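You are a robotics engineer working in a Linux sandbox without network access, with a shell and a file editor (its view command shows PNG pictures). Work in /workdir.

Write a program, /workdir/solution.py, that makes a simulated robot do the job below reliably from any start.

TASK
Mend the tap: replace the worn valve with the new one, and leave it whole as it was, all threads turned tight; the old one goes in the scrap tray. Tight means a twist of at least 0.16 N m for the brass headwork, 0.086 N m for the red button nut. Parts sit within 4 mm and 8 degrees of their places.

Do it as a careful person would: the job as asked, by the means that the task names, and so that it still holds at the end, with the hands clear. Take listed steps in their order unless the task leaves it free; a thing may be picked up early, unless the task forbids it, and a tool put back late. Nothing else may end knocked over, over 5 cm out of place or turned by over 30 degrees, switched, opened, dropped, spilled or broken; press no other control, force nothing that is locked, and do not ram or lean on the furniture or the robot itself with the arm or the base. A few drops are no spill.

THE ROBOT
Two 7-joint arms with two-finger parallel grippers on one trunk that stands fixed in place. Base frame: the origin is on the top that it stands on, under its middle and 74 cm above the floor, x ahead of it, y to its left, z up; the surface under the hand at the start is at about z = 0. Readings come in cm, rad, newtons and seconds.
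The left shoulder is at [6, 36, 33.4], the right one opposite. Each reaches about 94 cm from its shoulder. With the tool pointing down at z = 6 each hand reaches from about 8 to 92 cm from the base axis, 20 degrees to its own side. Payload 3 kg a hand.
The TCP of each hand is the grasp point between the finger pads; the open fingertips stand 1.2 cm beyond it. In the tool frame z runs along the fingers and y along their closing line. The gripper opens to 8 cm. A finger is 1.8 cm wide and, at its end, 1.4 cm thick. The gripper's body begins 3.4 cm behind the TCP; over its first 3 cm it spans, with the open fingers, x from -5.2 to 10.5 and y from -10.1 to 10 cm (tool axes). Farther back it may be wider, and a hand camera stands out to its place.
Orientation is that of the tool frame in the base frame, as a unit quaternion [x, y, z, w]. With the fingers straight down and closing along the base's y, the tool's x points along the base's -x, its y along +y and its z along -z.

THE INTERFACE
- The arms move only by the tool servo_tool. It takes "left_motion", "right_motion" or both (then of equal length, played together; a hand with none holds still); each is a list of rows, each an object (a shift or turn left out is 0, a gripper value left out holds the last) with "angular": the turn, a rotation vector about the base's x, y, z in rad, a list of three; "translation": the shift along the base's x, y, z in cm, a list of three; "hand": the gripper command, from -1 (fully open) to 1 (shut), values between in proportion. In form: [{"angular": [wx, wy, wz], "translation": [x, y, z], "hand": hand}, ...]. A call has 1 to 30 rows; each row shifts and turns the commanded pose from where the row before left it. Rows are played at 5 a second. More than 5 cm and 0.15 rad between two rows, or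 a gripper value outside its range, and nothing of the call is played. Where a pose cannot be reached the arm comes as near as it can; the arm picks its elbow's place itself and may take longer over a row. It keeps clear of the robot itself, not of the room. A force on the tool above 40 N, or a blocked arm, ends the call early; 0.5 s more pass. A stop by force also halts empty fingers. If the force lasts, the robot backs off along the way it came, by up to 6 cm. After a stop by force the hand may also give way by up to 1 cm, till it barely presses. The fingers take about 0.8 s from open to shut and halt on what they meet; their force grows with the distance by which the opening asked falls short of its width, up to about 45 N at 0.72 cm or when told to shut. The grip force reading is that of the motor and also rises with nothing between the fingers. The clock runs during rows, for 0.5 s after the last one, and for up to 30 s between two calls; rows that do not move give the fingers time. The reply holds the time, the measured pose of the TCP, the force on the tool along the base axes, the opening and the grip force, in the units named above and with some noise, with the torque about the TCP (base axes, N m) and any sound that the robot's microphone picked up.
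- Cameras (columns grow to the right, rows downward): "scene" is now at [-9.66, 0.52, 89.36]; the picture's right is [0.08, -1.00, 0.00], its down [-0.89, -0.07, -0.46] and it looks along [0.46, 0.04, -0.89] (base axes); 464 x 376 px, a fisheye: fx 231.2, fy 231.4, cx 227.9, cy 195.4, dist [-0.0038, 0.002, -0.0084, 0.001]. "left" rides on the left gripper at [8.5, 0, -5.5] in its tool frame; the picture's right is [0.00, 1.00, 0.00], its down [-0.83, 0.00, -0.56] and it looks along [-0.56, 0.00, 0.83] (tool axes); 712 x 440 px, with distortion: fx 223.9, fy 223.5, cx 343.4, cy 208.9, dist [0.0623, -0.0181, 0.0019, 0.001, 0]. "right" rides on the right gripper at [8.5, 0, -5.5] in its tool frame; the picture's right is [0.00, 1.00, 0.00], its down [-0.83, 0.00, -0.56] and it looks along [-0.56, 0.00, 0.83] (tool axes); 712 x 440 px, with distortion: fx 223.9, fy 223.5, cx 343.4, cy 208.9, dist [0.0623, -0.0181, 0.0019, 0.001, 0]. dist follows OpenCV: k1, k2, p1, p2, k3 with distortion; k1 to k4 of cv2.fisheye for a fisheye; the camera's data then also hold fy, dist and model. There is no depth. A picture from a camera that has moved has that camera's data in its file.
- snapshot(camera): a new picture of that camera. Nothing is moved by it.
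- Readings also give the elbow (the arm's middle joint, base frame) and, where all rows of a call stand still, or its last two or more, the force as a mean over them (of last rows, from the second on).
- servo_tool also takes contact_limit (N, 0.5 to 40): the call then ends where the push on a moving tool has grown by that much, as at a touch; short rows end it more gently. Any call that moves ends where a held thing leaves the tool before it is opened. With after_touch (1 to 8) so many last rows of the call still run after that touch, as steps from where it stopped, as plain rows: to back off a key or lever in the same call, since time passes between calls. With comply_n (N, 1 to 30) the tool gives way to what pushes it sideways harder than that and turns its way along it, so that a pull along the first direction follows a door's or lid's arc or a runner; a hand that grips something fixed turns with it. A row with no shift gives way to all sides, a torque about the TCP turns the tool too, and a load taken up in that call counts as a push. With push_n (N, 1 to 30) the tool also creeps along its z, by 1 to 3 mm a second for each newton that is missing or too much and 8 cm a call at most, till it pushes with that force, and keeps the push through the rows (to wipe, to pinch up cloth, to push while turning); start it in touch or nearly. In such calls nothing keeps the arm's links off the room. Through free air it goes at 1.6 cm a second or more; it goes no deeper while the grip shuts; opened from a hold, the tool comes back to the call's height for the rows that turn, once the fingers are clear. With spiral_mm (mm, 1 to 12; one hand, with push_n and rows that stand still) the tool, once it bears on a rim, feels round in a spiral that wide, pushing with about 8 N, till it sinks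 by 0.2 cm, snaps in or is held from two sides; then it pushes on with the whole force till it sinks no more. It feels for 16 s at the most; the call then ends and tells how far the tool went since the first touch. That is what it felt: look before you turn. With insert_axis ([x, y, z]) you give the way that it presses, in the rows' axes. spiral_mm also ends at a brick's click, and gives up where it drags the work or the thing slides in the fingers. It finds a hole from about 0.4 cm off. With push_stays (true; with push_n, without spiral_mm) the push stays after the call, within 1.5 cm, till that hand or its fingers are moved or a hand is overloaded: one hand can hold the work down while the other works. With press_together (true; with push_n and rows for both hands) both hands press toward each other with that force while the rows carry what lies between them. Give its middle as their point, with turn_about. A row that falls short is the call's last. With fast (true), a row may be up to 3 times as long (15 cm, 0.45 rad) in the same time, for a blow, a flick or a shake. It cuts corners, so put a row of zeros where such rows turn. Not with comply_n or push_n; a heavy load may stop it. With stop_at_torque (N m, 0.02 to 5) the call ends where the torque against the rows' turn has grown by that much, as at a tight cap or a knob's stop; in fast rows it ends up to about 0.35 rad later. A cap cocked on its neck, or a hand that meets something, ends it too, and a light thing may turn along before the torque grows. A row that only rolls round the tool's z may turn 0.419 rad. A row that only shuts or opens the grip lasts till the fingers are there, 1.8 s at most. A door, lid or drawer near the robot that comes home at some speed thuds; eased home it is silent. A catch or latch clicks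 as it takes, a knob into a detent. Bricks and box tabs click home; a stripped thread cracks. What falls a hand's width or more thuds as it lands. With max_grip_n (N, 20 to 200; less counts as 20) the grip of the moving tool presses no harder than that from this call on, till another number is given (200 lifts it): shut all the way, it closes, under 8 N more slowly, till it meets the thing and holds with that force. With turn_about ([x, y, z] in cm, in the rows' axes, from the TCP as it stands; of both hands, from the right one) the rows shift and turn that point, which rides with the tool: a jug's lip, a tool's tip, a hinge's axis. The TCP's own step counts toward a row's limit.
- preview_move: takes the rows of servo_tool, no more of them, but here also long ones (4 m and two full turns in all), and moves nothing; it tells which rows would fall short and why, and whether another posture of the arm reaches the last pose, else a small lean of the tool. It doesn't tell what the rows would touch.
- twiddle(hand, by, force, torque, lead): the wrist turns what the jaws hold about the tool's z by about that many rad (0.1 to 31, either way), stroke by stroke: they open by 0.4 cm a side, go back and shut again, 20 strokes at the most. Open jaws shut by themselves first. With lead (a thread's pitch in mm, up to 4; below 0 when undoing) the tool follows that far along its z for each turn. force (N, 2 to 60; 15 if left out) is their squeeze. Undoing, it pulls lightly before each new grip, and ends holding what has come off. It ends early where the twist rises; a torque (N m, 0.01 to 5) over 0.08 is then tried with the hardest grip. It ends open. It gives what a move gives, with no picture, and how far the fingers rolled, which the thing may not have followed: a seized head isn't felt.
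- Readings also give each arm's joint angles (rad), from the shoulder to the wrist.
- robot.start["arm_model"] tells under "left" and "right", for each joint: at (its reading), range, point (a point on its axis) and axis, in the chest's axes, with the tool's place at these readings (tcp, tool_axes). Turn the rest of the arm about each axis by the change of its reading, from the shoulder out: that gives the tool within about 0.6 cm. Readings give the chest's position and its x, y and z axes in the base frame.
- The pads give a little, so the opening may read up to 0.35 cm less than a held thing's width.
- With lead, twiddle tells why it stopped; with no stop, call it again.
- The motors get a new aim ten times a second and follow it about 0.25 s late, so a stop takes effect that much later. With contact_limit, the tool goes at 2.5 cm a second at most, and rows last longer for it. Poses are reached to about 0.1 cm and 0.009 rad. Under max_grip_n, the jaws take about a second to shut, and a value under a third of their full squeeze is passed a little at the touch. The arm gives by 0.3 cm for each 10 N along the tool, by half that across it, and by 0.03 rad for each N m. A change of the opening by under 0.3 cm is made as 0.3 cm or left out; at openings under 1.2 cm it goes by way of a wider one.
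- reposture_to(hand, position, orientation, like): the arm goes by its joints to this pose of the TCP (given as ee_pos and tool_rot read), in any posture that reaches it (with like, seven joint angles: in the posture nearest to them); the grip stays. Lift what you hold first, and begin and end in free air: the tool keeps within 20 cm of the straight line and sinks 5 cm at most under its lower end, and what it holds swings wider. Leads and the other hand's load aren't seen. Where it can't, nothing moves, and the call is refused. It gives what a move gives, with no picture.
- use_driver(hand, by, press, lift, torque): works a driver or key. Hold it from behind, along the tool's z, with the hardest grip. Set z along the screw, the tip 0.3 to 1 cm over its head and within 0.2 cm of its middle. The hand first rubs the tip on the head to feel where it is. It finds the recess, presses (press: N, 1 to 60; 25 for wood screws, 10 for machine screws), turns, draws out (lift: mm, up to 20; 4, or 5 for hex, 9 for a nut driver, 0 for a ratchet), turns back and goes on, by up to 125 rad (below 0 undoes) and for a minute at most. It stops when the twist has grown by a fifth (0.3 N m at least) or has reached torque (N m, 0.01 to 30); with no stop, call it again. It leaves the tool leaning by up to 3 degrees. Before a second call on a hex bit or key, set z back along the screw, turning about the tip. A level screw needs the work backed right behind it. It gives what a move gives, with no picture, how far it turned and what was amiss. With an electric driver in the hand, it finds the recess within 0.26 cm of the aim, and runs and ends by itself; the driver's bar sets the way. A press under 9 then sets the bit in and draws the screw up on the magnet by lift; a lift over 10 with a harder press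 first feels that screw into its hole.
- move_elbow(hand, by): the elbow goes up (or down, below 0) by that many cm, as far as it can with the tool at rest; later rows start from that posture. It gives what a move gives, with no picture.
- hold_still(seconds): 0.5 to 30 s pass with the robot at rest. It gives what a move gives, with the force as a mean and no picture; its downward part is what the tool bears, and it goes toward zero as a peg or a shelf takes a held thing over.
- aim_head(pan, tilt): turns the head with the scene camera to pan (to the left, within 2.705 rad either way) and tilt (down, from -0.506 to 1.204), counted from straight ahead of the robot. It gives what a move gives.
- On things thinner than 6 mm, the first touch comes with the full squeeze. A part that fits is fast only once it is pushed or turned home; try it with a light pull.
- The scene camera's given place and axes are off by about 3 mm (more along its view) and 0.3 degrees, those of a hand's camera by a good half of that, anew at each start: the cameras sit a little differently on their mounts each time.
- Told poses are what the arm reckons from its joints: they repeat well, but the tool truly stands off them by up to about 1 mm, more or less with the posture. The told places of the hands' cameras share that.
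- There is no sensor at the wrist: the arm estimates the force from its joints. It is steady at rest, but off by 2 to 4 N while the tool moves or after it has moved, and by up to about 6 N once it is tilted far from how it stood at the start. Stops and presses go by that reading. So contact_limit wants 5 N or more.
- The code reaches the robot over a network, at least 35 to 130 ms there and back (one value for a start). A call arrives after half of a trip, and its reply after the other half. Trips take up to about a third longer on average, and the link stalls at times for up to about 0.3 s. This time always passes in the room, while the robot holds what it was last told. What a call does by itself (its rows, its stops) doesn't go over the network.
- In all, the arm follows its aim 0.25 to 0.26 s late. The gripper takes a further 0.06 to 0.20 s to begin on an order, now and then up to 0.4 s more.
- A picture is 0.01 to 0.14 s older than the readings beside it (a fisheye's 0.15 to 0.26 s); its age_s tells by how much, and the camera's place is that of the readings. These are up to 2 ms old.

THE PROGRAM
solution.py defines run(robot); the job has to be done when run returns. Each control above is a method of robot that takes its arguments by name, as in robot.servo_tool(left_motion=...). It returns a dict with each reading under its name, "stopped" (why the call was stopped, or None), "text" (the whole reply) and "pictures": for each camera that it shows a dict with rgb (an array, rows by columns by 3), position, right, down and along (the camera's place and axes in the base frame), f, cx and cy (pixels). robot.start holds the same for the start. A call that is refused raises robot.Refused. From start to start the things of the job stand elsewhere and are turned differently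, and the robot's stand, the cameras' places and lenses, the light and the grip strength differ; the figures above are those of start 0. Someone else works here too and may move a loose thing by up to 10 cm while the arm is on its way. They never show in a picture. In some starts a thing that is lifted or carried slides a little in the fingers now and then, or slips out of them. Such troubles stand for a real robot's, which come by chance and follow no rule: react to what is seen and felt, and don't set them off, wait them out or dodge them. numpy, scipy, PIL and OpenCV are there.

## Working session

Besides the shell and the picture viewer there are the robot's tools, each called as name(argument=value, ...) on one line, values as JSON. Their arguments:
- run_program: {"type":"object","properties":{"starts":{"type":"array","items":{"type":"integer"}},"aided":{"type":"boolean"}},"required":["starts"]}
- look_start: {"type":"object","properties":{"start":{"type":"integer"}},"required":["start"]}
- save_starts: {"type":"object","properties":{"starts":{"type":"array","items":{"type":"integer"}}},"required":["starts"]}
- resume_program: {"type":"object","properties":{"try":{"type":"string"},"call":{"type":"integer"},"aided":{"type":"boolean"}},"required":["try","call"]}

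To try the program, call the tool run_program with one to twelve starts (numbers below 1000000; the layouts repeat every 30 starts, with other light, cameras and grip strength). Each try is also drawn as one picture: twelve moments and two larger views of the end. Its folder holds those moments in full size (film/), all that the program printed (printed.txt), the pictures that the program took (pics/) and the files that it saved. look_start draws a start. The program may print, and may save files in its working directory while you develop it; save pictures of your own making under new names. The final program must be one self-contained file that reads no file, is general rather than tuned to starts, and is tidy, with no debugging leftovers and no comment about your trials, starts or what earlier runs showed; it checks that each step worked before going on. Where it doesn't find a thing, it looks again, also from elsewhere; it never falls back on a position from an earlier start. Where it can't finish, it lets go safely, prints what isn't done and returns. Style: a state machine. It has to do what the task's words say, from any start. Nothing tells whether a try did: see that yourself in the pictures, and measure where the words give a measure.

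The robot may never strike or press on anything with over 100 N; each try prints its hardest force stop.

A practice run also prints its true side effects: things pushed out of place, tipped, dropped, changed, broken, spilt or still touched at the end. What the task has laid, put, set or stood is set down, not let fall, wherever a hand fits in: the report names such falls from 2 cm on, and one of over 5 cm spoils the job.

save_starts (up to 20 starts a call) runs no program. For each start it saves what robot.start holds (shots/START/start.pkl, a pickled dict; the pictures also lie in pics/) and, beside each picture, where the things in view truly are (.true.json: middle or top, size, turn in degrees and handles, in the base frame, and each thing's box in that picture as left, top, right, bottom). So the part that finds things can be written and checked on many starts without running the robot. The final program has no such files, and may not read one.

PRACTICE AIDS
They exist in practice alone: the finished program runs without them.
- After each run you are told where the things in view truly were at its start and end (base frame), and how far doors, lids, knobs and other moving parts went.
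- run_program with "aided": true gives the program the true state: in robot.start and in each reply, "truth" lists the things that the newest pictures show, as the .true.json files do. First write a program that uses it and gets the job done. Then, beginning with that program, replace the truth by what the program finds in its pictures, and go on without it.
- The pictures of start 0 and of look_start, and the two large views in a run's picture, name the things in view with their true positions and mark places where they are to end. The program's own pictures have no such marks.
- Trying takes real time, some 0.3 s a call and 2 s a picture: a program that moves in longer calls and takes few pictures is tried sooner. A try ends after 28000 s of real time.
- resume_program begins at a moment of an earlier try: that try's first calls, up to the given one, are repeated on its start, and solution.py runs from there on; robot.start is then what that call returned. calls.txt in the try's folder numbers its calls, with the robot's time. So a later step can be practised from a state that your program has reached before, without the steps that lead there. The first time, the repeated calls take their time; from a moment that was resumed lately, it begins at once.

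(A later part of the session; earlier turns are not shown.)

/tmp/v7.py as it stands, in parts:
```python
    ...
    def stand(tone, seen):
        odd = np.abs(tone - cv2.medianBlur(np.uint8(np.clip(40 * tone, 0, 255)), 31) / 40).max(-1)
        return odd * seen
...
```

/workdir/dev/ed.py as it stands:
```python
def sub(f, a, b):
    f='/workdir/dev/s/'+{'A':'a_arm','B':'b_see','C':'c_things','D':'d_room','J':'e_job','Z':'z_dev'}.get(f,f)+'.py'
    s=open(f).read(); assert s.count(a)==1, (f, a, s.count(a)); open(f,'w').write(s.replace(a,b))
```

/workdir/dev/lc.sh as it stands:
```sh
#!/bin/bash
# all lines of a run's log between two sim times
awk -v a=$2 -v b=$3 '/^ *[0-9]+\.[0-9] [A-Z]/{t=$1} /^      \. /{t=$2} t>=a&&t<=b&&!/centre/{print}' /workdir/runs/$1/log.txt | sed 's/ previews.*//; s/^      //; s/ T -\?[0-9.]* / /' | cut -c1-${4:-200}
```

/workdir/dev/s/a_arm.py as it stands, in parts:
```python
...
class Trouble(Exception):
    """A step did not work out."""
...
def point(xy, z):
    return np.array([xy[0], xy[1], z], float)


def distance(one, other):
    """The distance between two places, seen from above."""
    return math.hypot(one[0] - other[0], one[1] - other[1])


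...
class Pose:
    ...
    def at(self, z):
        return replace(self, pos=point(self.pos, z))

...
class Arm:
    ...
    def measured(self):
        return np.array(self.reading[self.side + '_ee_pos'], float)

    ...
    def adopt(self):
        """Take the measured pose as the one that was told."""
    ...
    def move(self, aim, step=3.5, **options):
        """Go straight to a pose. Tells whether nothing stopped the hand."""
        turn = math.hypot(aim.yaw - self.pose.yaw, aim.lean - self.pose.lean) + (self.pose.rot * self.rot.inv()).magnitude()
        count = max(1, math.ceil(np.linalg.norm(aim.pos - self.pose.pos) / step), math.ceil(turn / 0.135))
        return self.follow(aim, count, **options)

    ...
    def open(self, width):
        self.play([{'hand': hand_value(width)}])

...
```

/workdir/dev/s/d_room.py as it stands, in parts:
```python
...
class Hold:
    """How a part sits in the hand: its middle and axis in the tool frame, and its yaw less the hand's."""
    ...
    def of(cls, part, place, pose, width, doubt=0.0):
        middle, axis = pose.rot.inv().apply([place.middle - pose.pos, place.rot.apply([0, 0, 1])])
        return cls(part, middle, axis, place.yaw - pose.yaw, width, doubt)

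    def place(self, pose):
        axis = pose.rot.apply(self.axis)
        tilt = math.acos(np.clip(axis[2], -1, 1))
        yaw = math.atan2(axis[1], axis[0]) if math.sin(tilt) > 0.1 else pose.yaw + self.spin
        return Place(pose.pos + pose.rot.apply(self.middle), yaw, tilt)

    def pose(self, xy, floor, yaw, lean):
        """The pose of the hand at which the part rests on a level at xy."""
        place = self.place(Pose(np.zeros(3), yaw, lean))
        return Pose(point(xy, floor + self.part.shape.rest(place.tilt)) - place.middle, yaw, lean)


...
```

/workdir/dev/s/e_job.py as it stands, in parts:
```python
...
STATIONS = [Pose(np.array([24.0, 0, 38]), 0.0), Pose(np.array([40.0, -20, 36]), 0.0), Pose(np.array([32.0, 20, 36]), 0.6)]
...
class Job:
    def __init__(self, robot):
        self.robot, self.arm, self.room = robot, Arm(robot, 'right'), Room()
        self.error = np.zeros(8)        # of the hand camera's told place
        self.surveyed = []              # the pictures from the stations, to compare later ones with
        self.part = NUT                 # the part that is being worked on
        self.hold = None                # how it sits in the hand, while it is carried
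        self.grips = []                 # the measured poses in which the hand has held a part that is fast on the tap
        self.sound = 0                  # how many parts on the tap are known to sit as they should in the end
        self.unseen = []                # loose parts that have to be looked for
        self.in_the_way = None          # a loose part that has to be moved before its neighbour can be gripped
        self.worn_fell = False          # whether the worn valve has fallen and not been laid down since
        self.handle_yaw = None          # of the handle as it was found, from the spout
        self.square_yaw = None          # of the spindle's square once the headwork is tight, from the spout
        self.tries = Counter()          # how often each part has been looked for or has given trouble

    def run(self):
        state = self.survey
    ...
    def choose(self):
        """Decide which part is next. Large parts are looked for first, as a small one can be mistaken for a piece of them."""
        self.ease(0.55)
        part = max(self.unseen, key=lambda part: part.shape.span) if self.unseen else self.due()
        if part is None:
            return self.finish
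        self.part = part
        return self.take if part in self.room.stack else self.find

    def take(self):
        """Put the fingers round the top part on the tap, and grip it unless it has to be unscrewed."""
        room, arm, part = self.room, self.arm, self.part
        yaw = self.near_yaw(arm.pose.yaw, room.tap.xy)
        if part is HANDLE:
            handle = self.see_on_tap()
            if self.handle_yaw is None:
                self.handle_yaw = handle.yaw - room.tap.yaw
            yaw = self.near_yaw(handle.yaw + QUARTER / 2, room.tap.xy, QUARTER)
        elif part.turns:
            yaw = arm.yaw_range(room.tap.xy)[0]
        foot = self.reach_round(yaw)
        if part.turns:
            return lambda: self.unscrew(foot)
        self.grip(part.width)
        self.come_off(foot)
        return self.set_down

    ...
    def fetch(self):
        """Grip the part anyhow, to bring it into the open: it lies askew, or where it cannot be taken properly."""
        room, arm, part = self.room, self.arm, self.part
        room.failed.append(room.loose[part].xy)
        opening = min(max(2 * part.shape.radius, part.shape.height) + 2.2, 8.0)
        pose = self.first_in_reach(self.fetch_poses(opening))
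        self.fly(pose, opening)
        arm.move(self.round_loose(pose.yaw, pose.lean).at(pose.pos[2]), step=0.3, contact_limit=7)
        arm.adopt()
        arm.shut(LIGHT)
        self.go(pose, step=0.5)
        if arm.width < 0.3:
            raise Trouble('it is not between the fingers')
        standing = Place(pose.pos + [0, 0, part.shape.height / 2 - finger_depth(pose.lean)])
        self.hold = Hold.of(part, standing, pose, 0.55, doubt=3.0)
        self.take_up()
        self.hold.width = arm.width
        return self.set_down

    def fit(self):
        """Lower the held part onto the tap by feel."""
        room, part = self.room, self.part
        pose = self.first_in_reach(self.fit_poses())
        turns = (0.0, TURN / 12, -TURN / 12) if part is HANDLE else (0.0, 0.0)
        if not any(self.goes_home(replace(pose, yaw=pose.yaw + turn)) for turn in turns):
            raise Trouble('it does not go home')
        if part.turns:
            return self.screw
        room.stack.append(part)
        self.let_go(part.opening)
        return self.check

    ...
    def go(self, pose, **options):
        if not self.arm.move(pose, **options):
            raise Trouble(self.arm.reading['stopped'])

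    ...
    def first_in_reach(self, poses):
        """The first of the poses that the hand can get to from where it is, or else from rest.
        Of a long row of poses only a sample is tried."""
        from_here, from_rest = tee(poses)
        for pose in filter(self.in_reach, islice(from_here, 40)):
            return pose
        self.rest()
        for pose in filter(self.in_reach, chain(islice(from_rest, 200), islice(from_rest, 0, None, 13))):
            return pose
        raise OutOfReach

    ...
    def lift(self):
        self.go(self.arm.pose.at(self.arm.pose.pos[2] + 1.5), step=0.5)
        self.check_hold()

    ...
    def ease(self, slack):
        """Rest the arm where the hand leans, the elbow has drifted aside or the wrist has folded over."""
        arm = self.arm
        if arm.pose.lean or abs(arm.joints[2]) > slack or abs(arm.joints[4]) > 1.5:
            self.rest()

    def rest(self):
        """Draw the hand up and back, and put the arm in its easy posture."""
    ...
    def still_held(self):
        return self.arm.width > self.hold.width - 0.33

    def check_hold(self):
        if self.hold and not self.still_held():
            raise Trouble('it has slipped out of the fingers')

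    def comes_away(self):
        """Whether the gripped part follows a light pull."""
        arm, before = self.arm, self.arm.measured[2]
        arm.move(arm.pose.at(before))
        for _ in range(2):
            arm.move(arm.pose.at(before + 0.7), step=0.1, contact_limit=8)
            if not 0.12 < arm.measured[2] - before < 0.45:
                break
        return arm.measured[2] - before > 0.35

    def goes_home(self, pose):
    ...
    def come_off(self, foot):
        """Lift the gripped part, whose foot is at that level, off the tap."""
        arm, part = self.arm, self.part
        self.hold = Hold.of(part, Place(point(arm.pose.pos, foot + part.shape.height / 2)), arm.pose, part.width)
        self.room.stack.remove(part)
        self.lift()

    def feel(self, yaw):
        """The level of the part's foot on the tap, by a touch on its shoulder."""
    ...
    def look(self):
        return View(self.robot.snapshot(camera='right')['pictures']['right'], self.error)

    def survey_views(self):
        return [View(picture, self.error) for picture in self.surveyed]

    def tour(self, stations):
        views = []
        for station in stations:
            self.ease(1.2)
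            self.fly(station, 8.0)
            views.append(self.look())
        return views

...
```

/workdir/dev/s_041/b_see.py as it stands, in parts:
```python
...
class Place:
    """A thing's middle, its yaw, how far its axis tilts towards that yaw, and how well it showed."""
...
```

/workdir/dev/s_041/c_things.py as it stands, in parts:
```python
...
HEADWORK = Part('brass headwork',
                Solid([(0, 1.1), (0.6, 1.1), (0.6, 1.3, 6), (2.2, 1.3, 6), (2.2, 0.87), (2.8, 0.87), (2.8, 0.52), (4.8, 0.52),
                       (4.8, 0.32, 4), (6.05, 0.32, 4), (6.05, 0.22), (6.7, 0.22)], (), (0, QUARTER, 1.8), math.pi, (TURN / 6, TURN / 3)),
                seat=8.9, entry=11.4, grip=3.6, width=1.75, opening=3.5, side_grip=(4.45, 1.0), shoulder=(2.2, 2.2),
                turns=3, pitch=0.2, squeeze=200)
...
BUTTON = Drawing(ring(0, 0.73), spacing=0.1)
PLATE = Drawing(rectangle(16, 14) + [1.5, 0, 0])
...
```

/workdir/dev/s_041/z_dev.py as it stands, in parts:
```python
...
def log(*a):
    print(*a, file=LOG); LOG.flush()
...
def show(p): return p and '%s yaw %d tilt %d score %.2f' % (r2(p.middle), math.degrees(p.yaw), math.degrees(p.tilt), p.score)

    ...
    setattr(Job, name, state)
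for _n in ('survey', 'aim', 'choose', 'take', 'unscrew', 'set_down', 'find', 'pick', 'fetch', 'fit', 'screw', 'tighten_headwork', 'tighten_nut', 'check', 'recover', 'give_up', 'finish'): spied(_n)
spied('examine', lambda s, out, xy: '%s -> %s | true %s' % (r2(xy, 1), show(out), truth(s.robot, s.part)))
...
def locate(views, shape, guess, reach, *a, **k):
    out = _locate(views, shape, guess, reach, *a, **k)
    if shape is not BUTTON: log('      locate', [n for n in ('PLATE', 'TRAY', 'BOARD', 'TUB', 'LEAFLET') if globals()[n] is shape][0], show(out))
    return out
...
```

```bash
cd /workdir; python3 - <<'E'
exec(open('/workdir/dev/ed.py').read())
sub('J','''        arm, before = self.arm, self.arm.measured[2]
        arm.move(arm.pose.at(before))
        for _ in range(2):
            arm.move(arm.pose.at(before + 0.7), step=0.1, contact_limit=8)
            if not 0.12 < arm.measured[2] - before < 0.45:
                break
        return arm.measured[2] - before > 0.35
''','''        arm, before, width = self.arm, self.arm.measured[2], self.arm.width
        arm.move(arm.pose.at(before))
        for _ in range(2):
            arm.move(arm.pose.at(before + 0.7), step=0.1, contact_limit=8)
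            if arm.width < width - 0.33:
                raise Trouble('it has slipped out of the fingers')
            if not 0.12 < arm.measured[2] - before < 0.45:
                break
        return arm.measured[2] - before > 0.35
''')
sub('J','''        """Lift the gripped part, whose foot is at that level, off the tap."""
        arm, part = self.arm, self.part
        self.hold = Hold.of(part, Place(point(arm.pose.pos, foot + part.shape.height / 2)), arm.pose, part.width)
        self.room.stack.remove(part)
        self.lift()
''','''        """Lift the gripped part, whose foot is at that level, off the tap, without lifting the tap."""
        arm, part = self.arm, self.part
        hold = Hold.of(part, Place(point(arm.pose.pos, foot + part.shape.height / 2)), arm.pose, part.width)
        self.go(arm.pose.at(arm.pose.pos[2] + 1.5), step=0.5, contact_limit=15)
        self.hold = hold
        self.room.stack.remove(part)
        self.check_hold()
''')
sub('J','''        self.square_yaw = None          # of the spindle's square once the headwork is tight, from the spout
''','''        self.square_yaw = None          # of the spindle's square once the headwork is tight, from the spout
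        self.tap_in_doubt = False       # whether there has been trouble at the tap since it was last sighted
        self.shove = np.zeros(3)        # how far the tap has shifted and turned since the survey
''')
sub('J','''        self.ease(0.55)
        part = max(''','''        self.ease(0.55)
        if self.tap_in_doubt:
            return self.resight
        part = max(''')
sub('J','''    def take(self):
''','''    def resight(self):
        """See by its foot plate whether the tap has been shoved."""
        room, self.tap_in_doubt = self.room, False
        then, now = (locate(views, PLATE, room.tap, 6.0, room.tap.yaw + np.linspace(-0.6, 0.6, 41), cell=0.12)
                     for views in (self.survey_views()[:len(STATIONS)], self.tour(STATIONS)))
        change = np.append(now.xy - then.xy, now.yaw - then.yaw) - self.shove
        if now.score > 0.25 and np.any(np.abs(change) > [0.12, 0.12, 0.03]):
            room.tap = Place(room.tap.middle + point(change, 0), room.tap.yaw + change[2])
            self.shove += change
            self.grips.clear()
        return self.choose

    def take(self):
''')
sub('J','''        arm.adopt()
        if self.hold and self.still_held():
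            self.rest()
''','''        arm.adopt()
        self.tap_in_doubt |= distance(arm.pose.pos, room.tap.xy) < 10
        if self.hold and self.still_held():
            self.rest()
''')
sub('J','''        """Lower the held part onto the tap by feel."""
        room, part = self.room, self.part
''','''        """Lower the held part onto the tap by feel. The headwork's turn in the fingers is seen first,
        as it settles how the handle will stand."""
        room, part = self.room, self.part
        if part is HEADWORK:
            held = self.hold.place(self.arm.pose)
            seen = locate([self.look()], part.shape, held, 0.2, held.yaw + np.linspace(-0.4, 0.4, 9), cell=0.05)
            self.hold.spin += seen.yaw - held.yaw
''')
sub('Z',"'survey', 'aim', 'choose',","'survey', 'aim', 'choose', 'resight',")
sub('Z',"""    if shape is not BUTTON: log('      locate', [n for n in ('PLATE', 'TRAY', 'BOARD', 'TUB', 'LEAFLET') if globals()[n] is shape][0], show(out))""",
"""    if shape is HEADWORK.shape: log('   in hand', show(out), 'expected', round(math.degrees(guess.yaw)))
    elif shape is not BUTTON: log('      locate', [n for n in ('PLATE', 'TRAY', 'BOARD', 'TUB', 'LEAFLET') if globals()[n] is shape][0], show(out))""")
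E
cat > dev/s/x5.py <<'E'

# ---- experiment: the fingers lose the headwork in the test pull, and the tap is nudged ----
_ca = Job.comes_away
DONE = set()
def ca(s):
    arm = s.arm
    if s.part is HEADWORK and 'pull' not in DONE and not s.hold:
        DONE.add('pull')
        arm.move(arm.pose.at(arm.pose.pos[2] + 0.05))
        p = arm.pose
        arm.move(replace(p, pos=p.pos + [0.9, -0.5, 0]), step=0.2)
        log('   INJECTED shove')
        raise Trouble('injected shove')
    return _ca(s)
Job.comes_away = ca
E
dev/mk2.sh z_dev.py x5.py
```

```text
1650 /workdir/solution.py
```

run_program(starts=[120,53], aided=true)

```text
start 120: the program ran to its end; ended at 1112 s after 749 calls; force stops 0; side effects: none; picture: runs/046_start120/film.png
truly, at the start (base frame, cm): pillar tap middle [21.2, 8.4, 4.8], turned -124.0 degrees; bell cover middle [22.5, 7.6, 11.0], turned -124.0 degrees; cross handle middle [22.5, 7.6, 14.4], turned -124.0 degrees; scrap top [29.6, -24.2, 0.4], turned -96.0 degrees; tap leaflet middle [49.3, 43.3, 13.3], turned -84.0 degrees; orange t-shirt middle [59.3, 3.9, 3.6], its own corners (two of the hem, then the upper outer ends) [[51.4, 3.5, 0.5], [58.6, 4.3, 0.5], [64.2, -5.9, 0.5], [53.8, 11.6, 0.5]], the middle of its top edge [67.7, 1.6, 0.9], 21% lying open; white washing tub middle [59.0, 3.0, 4.5], turned -90.0 degrees
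truly, at the end (base frame, cm): pillar tap middle [21.2, 8.4, 4.8], turned -124.0 degrees; bell cover middle [22.4, 7.6, 11.0], turned -125.0 degrees; cross handle middle [22.5, 7.5, 14.4], turned 146.0 degrees; worn valve middle [31.3, -23.6, 2.1], turned -154.0 degrees; scrap top [29.6, -24.2, 0.4], turned -96.0 degrees; scrap tray middle [29.6, -24.2, 1.3], turned -96.0 degrees; tap leaflet middle [49.3, 43.3, 13.3], turned -84.0 degrees; orange t-shirt middle [59.3, 3.9, 3.6], its own corners (two of the hem, then the upper outer ends) [[51.4, 3.5, 0.5], [58.6, 4.3, 0.5], [64.2, -5.9, 0.5], [53.8, 11.6, 0.5]], the middle of its top edge [67.7, 1.6, 0.9], 21% lying open; white washing tub middle [59.0, 3.0, 4.5], turned -90.0 degrees
brass headwork: injected shove
brass headwork: stopped in row 4 (right hand): the held thing left the tool; the commanded pose is now the measured one
brass headwork: looking for it
brass headwork: the hand cannot get there
The tap is mended and the worn valve is in the scrap tray.

start 53: the program ran to its end; ended at 968 s after 1113 calls; force stops 0; side effects: none; picture: runs/046_start53/film.png
truly, at the start (base frame, cm): pillar tap middle [19.3, -6.5, 4.8], turned -71.0 degrees; bell cover middle [20.7, -6.0, 11.0], turned -71.0 degrees; black spindle collar middle [20.7, -6.0, 13.1], turned -71.0 degrees; cross handle middle [20.7, -6.0, 14.4], turned -71.0 degrees; red button nut middle [20.7, -6.0, 15.6], turned -71.0 degrees; scrap top [21.8, -27.6, 0.4], turned -86.0 degrees; orange t-shirt middle [49.3, 3.9, 3.6], its own corners (two of the hem, then the upper outer ends) [[41.4, 3.5, 0.5], [48.6, 4.3, 0.5], [54.2, -5.9, 0.5], [43.8, 11.6, 0.5]], the middle of its top edge [57.7, 1.6, 0.9],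 21% lying open; white washing tub middle [49.0, 3.0, 4.5], turned -90.0 degrees; scrap tray middle [21.8, -27.6, 1.3], turned -86.0 degrees
truly, at the end (base frame, cm): pillar tap middle [19.7, -6.6, 4.8], turned -72.0 degrees; bell cover middle [21.2, -6.1, 11.0], turned -74.0 degrees; cross handle middle [21.2, -6.1, 14.4], turned -75.0 degrees; worn valve middle [24.5, -26.4, 2.1], turned -131.0 degrees; scrap top [21.8, -27.6, 0.4], turned -86.0 degrees; tap leaflet middle [38.3, 41.2, 13.3], turned -94.0 degrees; scrap tray middle [21.8, -27.6, 1.3], turned -86.0 degrees; orange t-shirt middle [49.3, 3.9, 3.6], its own corners (two of the hem, then the upper outer ends) [[41.4, 3.5, 0.5], [48.6, 4.3, 0.5], [54.2, -5.9, 0.5], [43.8, 11.6, 0.5]], the middle of its top edge [57.7, 1.6, 0.9], 21% lying open; white washing tub middle [49.0, 3.0, 4.5], turned -90.0 degrees
brass headwork: injected shove
The tap is mended and the worn valve is in the scrap tray.
```

```bash
cd /workdir; for r in 046_start120 046_start53; do grep -E "in hand|^   contact|see_on_tap|RESIGHT|locate PLATE|INJECTED" runs/$r/log.txt | cut -c1-130; done; awk '/^ *[0-9.]+ [A-Z_]+ .*previews/{for(i=1;i<=NF;i++) if($i=="previews") p=$(i+1); if(p-q>25) print l, p-q; q=p; l=$1" "$2" "$3" "$4}' runs/046_start53/log.txt
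```

```text
      locate PLATE [22.35, 7.65, 2.3] yaw 146 tilt 0 score 0.49
   see_on_tap [22.47, 7.61, 14.35] yaw 56 tilt 0 score 0.65 | true [22.5, 7.6, 14.4] yaw -124.0 tilt 0
   INJECTED shove
 299.9 RESIGHT brass headwork previews 7 cpu 16
      locate PLATE [22.38, 7.45, 2.3] yaw 146 tilt 0 score 0.51
      locate PLATE [22.4, 7.44, 2.3] yaw 146 tilt 0 score 0.52
   in hand [33.47, -11.37, 4.85] yaw 133 tilt 0 score 0.09 expected 141
   in hand [43.55, -36.97, 4.85] yaw 11 tilt 0 score 0.08 expected 0
   contact [22.5, 7.6, 12.8] yaw -123.0 tilt 0 wanted 57 axis [22.49, 7.6]
   see_on_tap [22.49, 7.57, 12.25] yaw 54 tilt 0 score 0.59 | true [22.5, 7.6, 12.3] yaw -125.0 tilt 0
   see_on_tap [22.51, 7.58, 12.25] yaw 56 tilt 0 score 0.59 | true [22.5, 7.6, 12.3] yaw -125.0 tilt 0
   contact [22.5, 7.6, 16.1] yaw -71.0 tilt 0 wanted 57 axis [22.49, 7.6]
      locate PLATE [20.82, -6.02, 2.3] yaw 198 tilt 0 score 0.32
   see_on_tap [20.63, -6.06, 14.35] yaw 19 tilt 0 score 0.53 | true [20.7, -6.0, 14.4] yaw -71.0 tilt 0
   INJECTED shove
 297.9 RESIGHT brass headwork previews 7 cpu 16
      locate PLATE [20.71, -6.0, 2.3] yaw 199 tilt 0 score 0.34
      locate PLATE [21.05, -6.15, 2.3] yaw 197 tilt 0 score 0.36
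   in hand [40.71, -46.71, 4.85] yaw 119 tilt 0 score 0.08 expected 120
   contact [21.1, -6.1, 12.8] yaw -75.0 tilt 0 wanted 18 axis [21.12, -6.14]
   see_on_tap [21.17, -6.12, 12.25] yaw 105 tilt 0 score 0.50 | true [21.1, -6.1, 12.3] yaw -76.0 tilt 0
   see_on_tap [21.17, -6.1, 12.25] yaw 104 tilt 0 score 0.52 | true [21.1, -6.1, 12.3] yaw -76.0 tilt 0
   contact [21.1, -6.1, 16.1] yaw 33.0 tilt 0 wanted 18 axis [21.14, -6.16]
377.6 SET_DOWN worn valve 504
490.8 PICK new valve 53
```

```bash
cd /workdir; dev/lc.sh 046_start53 377 489 165 | head -30
```

```text
.  377.6 servo 3  {'contact_limit': 15} [21.15, -6.13, 12.44] F [1.1, 0.5, -2.7] w 0.54 q [0.9, -0.2, 0.3, 2.9, 0.1, 0.4, -0.7] 
 377.6 SET_DOWN worn valve
.  383.4 servo 1   [21.14, -6.16, 15.49] F [0.7, 0.9, -1.9] w 0.54 q [0.9, -0.3, 0.2, 2.9, 0.1, 0.5, -0.7] 
.  385.2 servo 6   [36.06, -9.98, 28.05] F [-0.3, 0.5, -1.0] w 0.54 q [0.7, -0.4, 0.0, 2.6, 0.0, 0.9, -1.0] 
.  386.1 repos 0  {'hand': 'right', 'position': [36.0, -10.0, 28.0], 'orientation': [-0.761790978243642, 0.6478228966828782, 0.0, 0.0], 'like': [0.714090698612158, -
   first_in_reach [23.63, -26.22, 3.48] yaw 0.69 lean -0.40
.  418.9 servo 9   [23.58, -26.3, 15.56] F [-1.0, 1.3, 0.1] w 0.54 q [-0.2, -0.7, 0.9, 3.0, 0.5, 1.1, -0.6] 
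locate TRAY [22.11, -27.61, 2.5] yaw 95 tilt 0 score 0.62
.  426.4 servo 6   [24.0, -10.01, 28.02] F [-0.3, -1.4, 1.2] w 0.54 q [-0.1, -0.7, 0.9, 2.6, 0.5, 1.5, -0.3] 
.  428.7 repos 0  {'hand': 'right', 'position': [36.0, -10.0, 28.0], 'orientation': [-0.33653692495344734, 0.9416702703934524, 0.0, 0.0], 'like': [0.714090698612158,
   first_in_reach [25.01, -26.02, 3.47] yaw 0.69 lean -0.25
.  459.7 servo 7   [24.95, -25.98, 15.58] F [1.0, 1.4, 0.2] w 0.54 q [-0.4, -1.2, 1.3, 3.0, 1.0, 1.4, -0.9] 
.  460.7 servo 2   [24.98, -26.01, 10.39] F [0.3, 0.1, 0.1] w 0.54 q [-0.5, -1.2, 1.6, 3.0, 1.3, 1.3, -1.0] 
.  463.5 servo 11  {'contact_limit': 9} [25.0, -25.98, 4.93] F [1.8, -0.5, 0.6] w 0.54 q [-0.7, -1.1, 1.8, 3.0, 1.5, 1.2, -1.0] 
.  466.6 servo 16  {'contact_limit': 6} [25.01, -25.98, 3.37] F [0.8, 0.4, 1.2] w 0.54 q [-0.7, -1.0, 1.9, 3.0, 1.5, 1.1, -1.1] stopped in row 13 (right hand): the f
.  467.4 servo 1   [25.01, -25.98, 3.37] F [0.8, 0.4, 1.0] w 0.54 q [-0.7, -1.0, 1.9, 3.0, 1.5, 1.1, -1.1] 
.  468.4 servo 1 [0.4624999999999999]  [25.01, -25.98, 3.37] F [0.7, 0.3, 0.9] w 2.14 q [-0.7, -1.0, 1.9, 3.0, 1.5, 1.1, -1.1] 
.  469.6 servo 3   [24.92, -26.01, 8.77] F [0.2, 0.3, -1.6] w 2.14 q [-0.5, -1.0, 1.6, 3.0, 1.3, 1.2, -1.0] 
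.  470.7 servo 2   [24.99, -26.04, 13.71] F [-0.1, 0.3, -0.2] w 2.14 q [-0.4, -1.2, 1.4, 3.0, 1.1, 1.4, -1.0] 
.  472.7 servo 7   [25.04, -9.99, 28.06] F [0.5, 0.9, -0.4] w 2.14 q [-0.4, -1.3, 1.1, 2.6, 0.9, 1.8, -0.6] 
.  475.3 repos 0  {'hand': 'right', 'position': [36.0, -10.0, 28.0], 'orientation': [-0.33804413362434765, 0.9411302586370094, 0.0, 0.0], 'like': [0.714090698612158,
 475.3 FIND worn valve
   first_in_reach [29.4, -22.39, 10.05] yaw 0.69 lean 0.00
.  479.2 servo 6 [-1.0]  [29.38, -22.47, 13.43] F [0.4, 1.5, 0.7] w 7.99 q [-0.4, -1.0, 1.4, 3.0, 1.3, 1.0, -1.0] 
.  480.0 servo 1   [29.46, -22.44, 10.0] F [-0.4, 1.5, -0.7] w 7.99 q [-0.5, -0.9, 1.6, 3.0, 1.4, 0.9, -1.0] 
find_part 1 [24.49, -26.38, 2.05] yaw 3 tilt 0 score 0.84
find_part 1 [24.49, -26.38, 2.05] yaw -4 tilt 0 score 0.84
   examine [24.8, -26.2] -> [24.49, -26.38, 2.05] yaw -4 tilt 0 score 0.84 | true [24.5, -26.4, 2.1] yaw -131.0 tilt 0
.  481.8 servo 2   [29.4, -22.36, 13.58] F [-0.6, 0.2, -2.7] w 7.99 q [-0.4, -1.0, 1.4, 3.0, 1.3, 1.0, -1.0] 
.  483.6 servo 6   [36.09, -10.05, 28.02] F [0.8, 0.9, -1.6] w 7.99 q [-0.6, -1.0, 1.1, 2.5, 0.9, 1.3, -0.7] 
```

```bash
cd /workdir; sed -i 's/islice(from_rest, 0, None, 13)/islice(from_rest, 0, None, 7)/' dev/s/e_job.py; dev/mk2.sh; cp solution.py dev/clean_047.py; cp -r dev/s dev/s_047; dev/mk2.sh z_dev.py; cat > dev/ends.py <<'E'
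"""End state of aided/harness runs from the last truth seen."""
import sys,glob,re
for d in sorted(glob.glob('/workdir/runs/'+sys.argv[1]+'*')):
    L=open(d+'/log.txt').read().split('\n')
    print(d.split('/')[-1],[l for l in L if l.startswith('END')][0][:12],[re.sub(r'   TROUBLE in ','',l)[:60] for l in L if 'TROUBLE' in l and 'first_in' not in l][:6])
E
```

```text
1554 /workdir/solution.py
1635 /workdir/solution.py
```

run_program(starts=[130,131,132,133,134,135,136,137,138,139], aided=true)

```text
start 130: the program ran to its end; ended at 796 s after 506 calls; force stops 1, the hardest at 40 N; side effects: none; picture: runs/047_start130/film.png
truly, at the start (base frame, cm): pillar tap middle [32.5, 6.6, 4.8], turned -110.0 degrees; new valve middle [32.0, 32.0, 2.6], turned -90.0 degrees; bell cover middle [33.9, 6.1, 11.0], turned -110.0 degrees; black spindle collar middle [33.9, 6.1, 13.1], turned -110.0 degrees; cross handle middle [33.9, 6.1, 14.4], turned -110.0 degrees; red button nut middle [33.9, 6.1, 15.6], turned -110.0 degrees; scrap top [35.6, -20.7, 0.4], turned -81.0 degrees; tap leaflet middle [53.8, 47.0, 13.3], turned -90.0 degrees; spares board middle [32.0, 32.0, 0.5], turned -90.0 degrees; orange t-shirt middle [64.3, 8.9, 3.6], its own corners (two of the hem, then the upper outer ends) [[56.4, 8.5, 0.5], [63.6, 9.3, 0.5], [69.2, -0.9, 0.5], [58.8, 16.6, 0.5]], the middle of its top edge [72.7, 6.6, 0.9], 21% lying open; white washing tub middle [64.0, 8.0, 4.5], turned -90.0 degrees
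truly, at the end (base frame, cm): pillar tap middle [32.5, 6.6, 4.8], turned -110.0 degrees; new valve middle [33.9, 6.0, 9.8], turned -112.0 degrees; bell cover middle [33.9, 6.1, 11.0], turned -105.0 degrees; black spindle collar middle [33.9, 6.1, 13.1], turned -120.0 degrees; cross handle middle [33.9, 6.1, 14.4], turned 159.0 degrees; red button nut middle [33.9, 6.0, 15.6], turned -2.0 degrees; worn valve middle [37.4, -20.3, 2.1], turned -109.0 degrees; scrap top [35.6, -20.6, 0.4], turned -81.0 degrees; scrap tray middle [35.6, -20.6, 1.3], turned -81.0 degrees; tap leaflet middle [53.8, 47.0, 13.3], turned -90.0 degrees
The tap is mended and the worn valve is in the scrap tray.

start 131: the program ran to its end; ended at 771 s after 524 calls; force stops 0; side effects: none; picture: runs/047_start131/film.png
truly, at the start (base frame, cm): pillar tap middle [25.5, 23.6, 4.8], turned -119.0 degrees; new valve middle [27.5, 41.2, 2.6], turned -92.0 degrees; bell cover middle [26.8, 22.9, 11.0], turned -119.0 degrees; cross handle middle [26.8, 22.9, 14.4], turned -119.0 degrees; scrap top [29.1, -13.9, 0.4], turned -110.0 degrees; tap leaflet middle [49.1, 56.9, 13.3], turned -86.0 degrees; orange t-shirt middle [59.3, 18.9, 3.6], its own corners (two of the hem, then the upper outer ends) [[51.4, 18.5, 0.5], [58.6, 19.3, 0.5], [64.2, 9.1, 0.5], [53.8, 26.6, 0.5]], the middle of its top edge [67.7, 16.6, 0.9], 21% lying open; white washing tub middle [59.0, 18.0, 4.5], turned -90.0 degrees; spares board middle [27.5, 41.2, 0.5], turned -92.0 degrees
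truly, at the end (base frame, cm): pillar tap middle [25.5, 23.6, 4.8], turned -119.0 degrees; new valve middle [26.8, 22.9, 9.8], turned -92.0 degrees; bell cover middle [26.8, 22.9, 11.0], turned -119.0 degrees; cross handle middle [26.8, 22.9, 14.4], turned -118.0 degrees; worn valve middle [30.3, -13.0, 2.1], turned -119.0 degrees; scrap top [29.1, -13.9, 0.4], turned -110.0 degrees; scrap tray middle [29.1, -13.9, 1.3], turned -110.0 degrees; tap leaflet middle [49.1, 56.9, 13.3], turned -86.0 degrees
The tap is mended and the worn valve is in the scrap tray.

start 132: the program ran to its end; ended at 838 s after 642 calls; force stops 0; side effects: none; picture: runs/047_start132/film.png
truly, at the start (base frame, cm): pillar tap middle [18.8, 9.5, 4.8], turned -70.0 degrees; bell cover middle [20.2, 10.0, 11.0], turned -70.0 degrees; cross handle middle [20.2, 10.0, 14.4], turned -70.0 degrees; scrap top [26.1, -14.9, 0.4], turned -88.0 degrees; tap leaflet middle [44.3, 53.4, 13.3], turned -87.0 degrees; orange t-shirt middle [54.3, 13.9, 3.6], its own corners (two of the hem, then the upper outer ends) [[46.4, 13.5, 0.5], [53.6, 14.3, 0.5], [59.2, 4.1, 0.5], [48.8, 21.6, 0.5]], the middle of its top edge [62.7, 11.6, 0.9], 21% lying open; white washing tub middle [54.0, 13.0, 4.5], turned -90.0 degrees
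truly, at the end (base frame, cm): pillar tap middle [18.8, 9.5, 4.8], turned -70.0 degrees; bell cover middle [20.2, 10.1, 11.0], turned -71.0 degrees; cross handle middle [20.2, 10.0, 14.4], turned -70.0 degrees; worn valve middle [27.5, -14.1, 2.1], turned -70.0 degrees; scrap top [26.2, -14.9, 0.4], turned -88.0 degrees; scrap tray middle [26.2, -14.9, 1.3], turned -88.0 degrees; tap leaflet middle [44.3, 53.4, 13.3], turned -87.0 degrees
The tap is mended and the worn valve is in the scrap tray.

start 133: the program ran to its end; ended at 1245 s after 849 calls; force stops 0; side effects: none; picture: runs/047_start133/film.png
truly, at the start (base frame, cm): pillar tap middle [19.9, 17.8, 4.8], turned -66.0 degrees; new valve middle [27.0, 37.0, 2.6], turned -90.0 degrees; bell cover middle [21.2, 18.4, 11.0], turned -66.0 degrees; black spindle collar middle [21.2, 18.4, 13.1], turned -66.0 degrees; cross handle middle [21.2, 18.4, 14.4], turned -66.0 degrees; red button nut middle [21.2, 18.4, 15.6], turned -66.0 degrees; scrap top [28.3, -14.8, 0.4], turned -109.0 degrees; orange t-shirt middle [59.3, 13.9, 3.6], its own corners (two of the hem, then the upper outer ends) [[51.4, 13.5, 0.5], [58.6, 14.3, 0.5], [64.2, 4.1, 0.5], [53.8, 21.6, 0.5]], the middle of its top edge [67.7, 11.6, 0.9], 21% lying open; white washing tub middle [59.0, 13.0, 4.5], turned -90.0 degrees; tap leaflet middle [48.9, 52.7, 13.3], turned -85.0 degrees; spares board middle [27.0, 37.0, 0.5], turned -90.0 degrees
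truly, at the end (base frame, cm): pillar tap middle [19.9, 17.8, 4.8], turned -66.0 degrees; new valve middle [21.2, 18.5, 9.8], turned -76.0 degrees; bell cover middle [21.2, 18.5, 11.0], turned -70.0 degrees; black spindle collar middle [21.2, 18.4, 13.1], turned -62.0 degrees; cross handle middle [21.2, 18.4, 14.4], turned -74.0 degrees; red button nut middle [21.3, 18.4, 15.6], turned 97.0 degrees; worn valve middle [29.7, -13.9, 2.1], turned -95.0 degrees; scrap top [28.3, -14.8, 0.4], turned -109.0 degrees; scrap tray middle [28.3, -14.8, 1.3], turned -109.0 degrees; tap leaflet middle [48.9, 52.7, 13.3], turned -85.0 degrees
red button nut: the hand cannot get there
brass headwork: the hand cannot get there
brass headwork: the hand cannot get there
The tap is mended and the worn valve is in the scrap tray.

start 134: the program ran to its end; ended at 962 s after 940 calls; force stops 0; side effects: none; picture: runs/047_start134/film.png
truly, at the start (base frame, cm): pillar tap middle [27.9, 20.2, 4.8], turned -66.0 degrees; new valve middle [22.0, 42.0, 2.6], turned -90.0 degrees; bell cover middle [29.3, 20.8, 11.0], turned -66.0 degrees; black spindle collar middle [29.3, 20.8, 13.1], turned -66.0 degrees; cross handle middle [29.3, 20.8, 14.4], turned -66.0 degrees; red button nut middle [29.3, 20.8, 15.6], turned -66.0 degrees; scrap top [23.1, -11.4, 0.4], turned -102.0 degrees; tap leaflet middle [42.5, 58.7, 13.3], turned -91.0 degrees; orange t-shirt middle [54.3, 18.9, 3.6], its own corners (two of the hem, then the upper outer ends) [[46.4, 18.5, 0.5], [53.6, 19.3, 0.5], [59.2, 9.1, 0.5], [48.8, 26.6, 0.5]], the middle of its top edge [62.7, 16.6, 0.9], 21% lying open; white washing tub middle [54.0, 18.0, 4.5], turned -90.0 degrees;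 spares board middle [22.0, 42.0, 0.5], turned -90.0 degrees
truly, at the end (base frame, cm): pillar tap middle [27.9, 20.2, 4.8], turned -66.0 degrees; new valve middle [29.4, 20.8, 9.8], turned -113.0 degrees; bell cover middle [29.3, 20.8, 11.0], turned -68.0 degrees; black spindle collar middle [29.3, 20.8, 13.1], turned -66.0 degrees; cross handle middle [29.3, 20.8, 14.4], turned -68.0 degrees; red button nut middle [29.3, 20.8, 15.6], turned 88.0 degrees; worn valve middle [24.0, -10.6, 2.1], turned -67.0 degrees; scrap top [23.0, -11.4, 0.4], turned -102.0 degrees; tap leaflet middle [42.5, 58.7, 13.3], turned -91.0 degrees; scrap tray middle [23.0, -11.4, 1.3], turned -102.0 degrees
new valve: it is not between the fingers
The tap is mended and the worn valve is in the scrap tray.

start 135: the program ran to its end; ended at 749 s after 505 calls; force stops 2, the hardest at 40 N; side effects: none; picture: runs/047_start135/film.png
truly, at the start (base frame, cm): pillar tap middle [22.4, 13.6, 4.8], turned -131.0 degrees; new valve middle [32.0, 37.0, 2.6], turned -90.0 degrees; bell cover middle [23.5, 12.6, 11.0], turned -131.0 degrees; black spindle collar middle [23.5, 12.6, 13.1], turned -131.0 degrees; cross handle middle [23.5, 12.6, 14.4], turned -131.0 degrees; red button nut middle [23.5, 12.6, 15.6], turned -131.0 degrees; scrap top [34.3, -15.4, 0.4], turned -117.0 degrees; orange t-shirt middle [64.3, 13.9, 3.6], its own corners (two of the hem, then the upper outer ends) [[56.4, 13.5, 0.5], [63.6, 14.3, 0.5], [69.2, 4.1, 0.5], [58.8, 21.6, 0.5]], the middle of its top edge [72.7, 11.6, 0.9], 21% lying open; white washing tub middle [64.0, 13.0, 4.5], turned -90.0 degrees; tap leaflet middle [53.8, 53.3, 13.3], turned -91.0 degrees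; spares board middle [32.0, 37.0, 0.5], turned -90.0 degrees
truly, at the end (base frame, cm): pillar tap middle [22.4, 13.6, 4.8], turned -131.0 degrees; new valve middle [23.5, 12.6, 9.8], turned -90.0 degrees; bell cover middle [23.5, 12.7, 11.0], turned -161.0 degrees; black spindle collar middle [23.6, 12.7, 13.1], turned -131.0 degrees; cross handle middle [23.6, 12.6, 14.4], turned -131.0 degrees; red button nut middle [23.5, 12.6, 15.6], turned -32.0 degrees; worn valve middle [35.8, -14.6, 2.1], turned -162.0 degrees; scrap top [34.3, -15.4, 0.4], turned -117.0 degrees; scrap tray middle [34.3, -15.4, 1.3], turned -117.0 degrees; tap leaflet middle [53.8, 53.3, 13.3], turned -91.0 degrees
The tap is mended and the worn valve is in the scrap tray.

start 136: the program ran to its end; ended at 893 s after 830 calls; force stops 0; side effects: none; picture: runs/047_start136/film.png
truly, at the start (base frame, cm): pillar tap middle [17.2, 7.3, 4.8], turned -74.0 degrees; bell cover middle [18.7, 7.7, 11.0], turned -74.0 degrees; cross handle middle [18.7, 7.7, 14.4], turned -74.0 degrees; scrap top [23.1, -24.5, 0.4], turned -100.0 degrees; tap leaflet middle [42.5, 43.6, 13.3], turned -90.0 degrees; orange t-shirt middle [54.3, 3.9, 3.6], its own corners (two of the hem, then the upper outer ends) [[46.4, 3.5, 0.5], [53.6, 4.3, 0.5], [59.2, -5.9, 0.5], [48.8, 11.6, 0.5]], the middle of its top edge [62.7, 1.6, 0.9], 21% lying open; white washing tub middle [54.0, 3.0, 4.5], turned -90.0 degrees; spares board middle [22.3, 26.9, 0.5], turned -88.0 degrees
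truly, at the end (base frame, cm): pillar tap middle [17.2, 7.2, 4.8], turned -74.0 degrees; bell cover middle [18.7, 7.7, 11.0], turned -106.0 degrees; cross handle middle [18.7, 7.7, 14.4], turned -68.0 degrees; worn valve middle [25.4, -23.1, 2.1], turned -74.0 degrees; scrap top [23.1, -24.5, 0.4], turned -100.0 degrees; tap leaflet middle [42.5, 43.6, 13.3], turned -90.0 degrees; scrap tray middle [23.1, -24.5, 1.3], turned -100.0 degrees; orange t-shirt middle [54.3, 3.9, 3.6], its own corners (two of the hem, then the upper outer ends) [[46.4, 3.5, 0.5], [53.6, 4.3, 0.5], [59.2, -5.9, 0.5], [48.8, 11.6, 0.5]], the middle of its top edge [62.7, 1.6, 0.9], 21% lying open; white washing tub middle [54.0, 3.0, 4.5], turned -90.0 degrees
worn valve: the hand cannot get there
red button nut: it is not between the fingers
red button nut: looking for it
The tap is mended and the worn valve is in the scrap tray.

start 137: the program ran to its end; ended at 906 s after 614 calls; force stops 0; side effects: none; picture: runs/047_start137/film.png
truly, at the start (base frame, cm): pillar tap middle [31.6, 15.3, 4.8], turned -87.0 degrees; bell cover middle [33.1, 15.3, 11.0], turned -87.0 degrees; black spindle collar middle [33.1, 15.3, 13.1], turned -87.0 degrees; cross handle middle [33.1, 15.3, 14.4], turned -87.0 degrees; red button nut middle [33.1, 15.3, 15.6], turned -87.0 degrees; scrap top [27.0, -22.9, 0.4], turned -92.0 degrees; tap leaflet middle [43.8, 47.9, 13.3], turned -90.0 degrees; orange t-shirt middle [54.3, 8.9, 3.6], its own corners (two of the hem, then the upper outer ends) [[46.4, 8.5, 0.5], [53.6, 9.3, 0.5], [59.2, -0.9, 0.5], [48.8, 16.6, 0.5]], the middle of its top edge [62.7, 6.6, 0.9], 21% lying open; white washing tub middle [54.0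, 8.0, 4.5], turned -90.0 degrees
truly, at the end (base frame, cm): pillar tap middle [31.6, 15.3, 4.8], turned -87.0 degrees; bell cover middle [33.1, 15.4, 11.0], turned -39.0 degrees; black spindle collar middle [33.2, 15.4, 13.1], turned -89.0 degrees; cross handle middle [33.1, 15.4, 14.4], turned 180.0 degrees; red button nut middle [33.1, 15.3, 15.6], turned 75.0 degrees; worn valve middle [28.3, -22.0, 2.1], turned -87.0 degrees; scrap top [26.8, -22.7, 0.4], turned -92.0 degrees; scrap tray middle [26.8, -22.7, 1.3], turned -92.0 degrees; tap leaflet middle [43.8, 47.9, 13.3], turned -90.0 degrees
bell cover: it is not between the fingers
bell cover: looking for it
The tap is mended and the worn valve is in the scrap tray.

start 138: the program ran to its end; ended at 865 s after 606 calls; force stops 1, the hardest at 40 N; side effects: none; picture: runs/047_start138/film.png
truly, at the start (base frame, cm): pillar tap middle [18.2, 9.6, 4.8], turned -112.0 degrees; bell cover middle [19.5, 9.0, 11.0], turned -112.0 degrees; cross handle middle [19.5, 9.0, 14.4], turned -112.0 degrees; scrap top [26.0, -21.1, 0.4], turned -85.0 degrees; tap leaflet middle [43.4, 47.7, 13.3], turned -90.0 degrees; orange t-shirt middle [54.3, 8.9, 3.6], its own corners (two of the hem, then the upper outer ends) [[46.4, 8.5, 0.5], [53.6, 9.3, 0.5], [59.2, -0.9, 0.5], [48.8, 16.6, 0.5]], the middle of its top edge [62.7, 6.6, 0.9], 21% lying open; white washing tub middle [54.0, 8.0, 4.5], turned -90.0 degrees; spares board middle [22.0, 32.0, 0.5], turned -90.0 degrees
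truly, at the end (base frame, cm): pillar tap middle [18.2, 9.6, 4.8], turned -112.0 degrees; bell cover middle [19.6, 9.0, 11.0], turned -111.0 degrees; cross handle middle [19.6, 9.0, 14.4], turned 157.0 degrees; worn valve middle [27.5, -20.3, 2.1], turned -107.0 degrees; scrap top [26.0, -21.1, 0.4], turned -85.0 degrees; scrap tray middle [26.0, -21.1, 1.3], turned -85.0 degrees; tap leaflet middle [43.4, 47.7, 13.3], turned -90.0 degrees
bell cover: it has slipped out of the fingers
The tap is mended and the worn valve is in the scrap tray.

start 139: the program ran to its end; ended at 1007 s after 689 calls; force stops 4, the hardest at 61 N; side effects: tp head is still touched; picture: runs/047_start139/film.png
truly, at the start (base frame, cm): pillar tap middle [20.4, 2.8, 4.8], turned -48.0 degrees; new valve middle [27.0, 32.0, 2.6], turned -90.0 degrees; bell cover middle [21.5, 3.8, 11.0], turned -48.0 degrees; cross handle middle [21.5, 3.8, 14.4], turned -48.0 degrees; scrap top [30.0, -21.4, 0.4], turned -113.0 degrees; orange t-shirt middle [59.3, 8.9, 3.6], its own corners (two of the hem, then the upper outer ends) [[51.4, 8.5, 0.5], [58.6, 9.3, 0.5], [64.2, -0.9, 0.5], [53.8, 16.6, 0.5]], the middle of its top edge [67.7, 6.6, 0.9], 21% lying open; white washing tub middle [59.0, 8.0, 4.5], turned -90.0 degrees; tap leaflet middle [47.5, 46.1, 13.3], turned -90.0 degrees
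truly, at the end (base frame, cm): pillar tap middle [20.7, -5.4, 4.8], turned -81.0 degrees; new valve middle [22.2, -5.3, 9.8], turned -111.0 degrees; bell cover middle [46.5, -21.4, 1.5], turned -78.0 degrees; black spindle collar middle [26.5, 18.6, 0.6], turned -48.0 degrees; cross handle middle [33.6, 12.6, 0.7], turned -48.0 degrees; brass headwork middle [22.2, -5.2, 12.3], turned 4.0 degrees; red button nut middle [33.6, -7.4, 0.6], turned -2.0 degrees; worn valve middle [31.7, -20.8, 2.1], turned -48.0 degrees; scrap top [30.0, -21.4, 0.4], turned -113.0 degrees; scrap tray middle [30.0, -21.4, 1.3], turned -113.0 degrees; white washing tub middle [59.0, 8.0, 4.5], turned -90.0 degrees; orange t-shirt middle [59.3, 8.9, 3.6], its own corners (two of the hem, then the upper outer ends) [[51.4, 8.5, 0.5], [58.6, 9.3, 0.5], [64.2, -0.9, 0.5], [53.8, 16.6, 0.5]], the middle of its top edge [67.7, 6.6, 0.9], 21% lying open; tap leaflet middle [47.5, 46.1, 13.3], turned -90.0 degrees; spares board middle [27.0, 31.9, 0.5], turned -90.0 degrees
new valve: it is not between the fingers
brass headwork: it is not on the tap
brass headwork: looking for it
brass headwork: it is nowhere to be seen
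brass headwork: looking for it
brass headwork: looking for it
brass headwork: stopped in row 2 (right hand): the force on the tool passed its limit at 61 N (the readings are from after the stop); the commanded pose is now the measured one
brass headwork: looking for it
brass headwork: stopped in row 4 (right hand): the force on the tool passed its limit at 58 N (the readings are from after the stop); the commanded pose is now the measured one
Not done: the brass headwork is not fitted, the bell cover is not fitted, the spindle collar is not fitted, the cross handle is not fitted, the red button nut is not fitted
```

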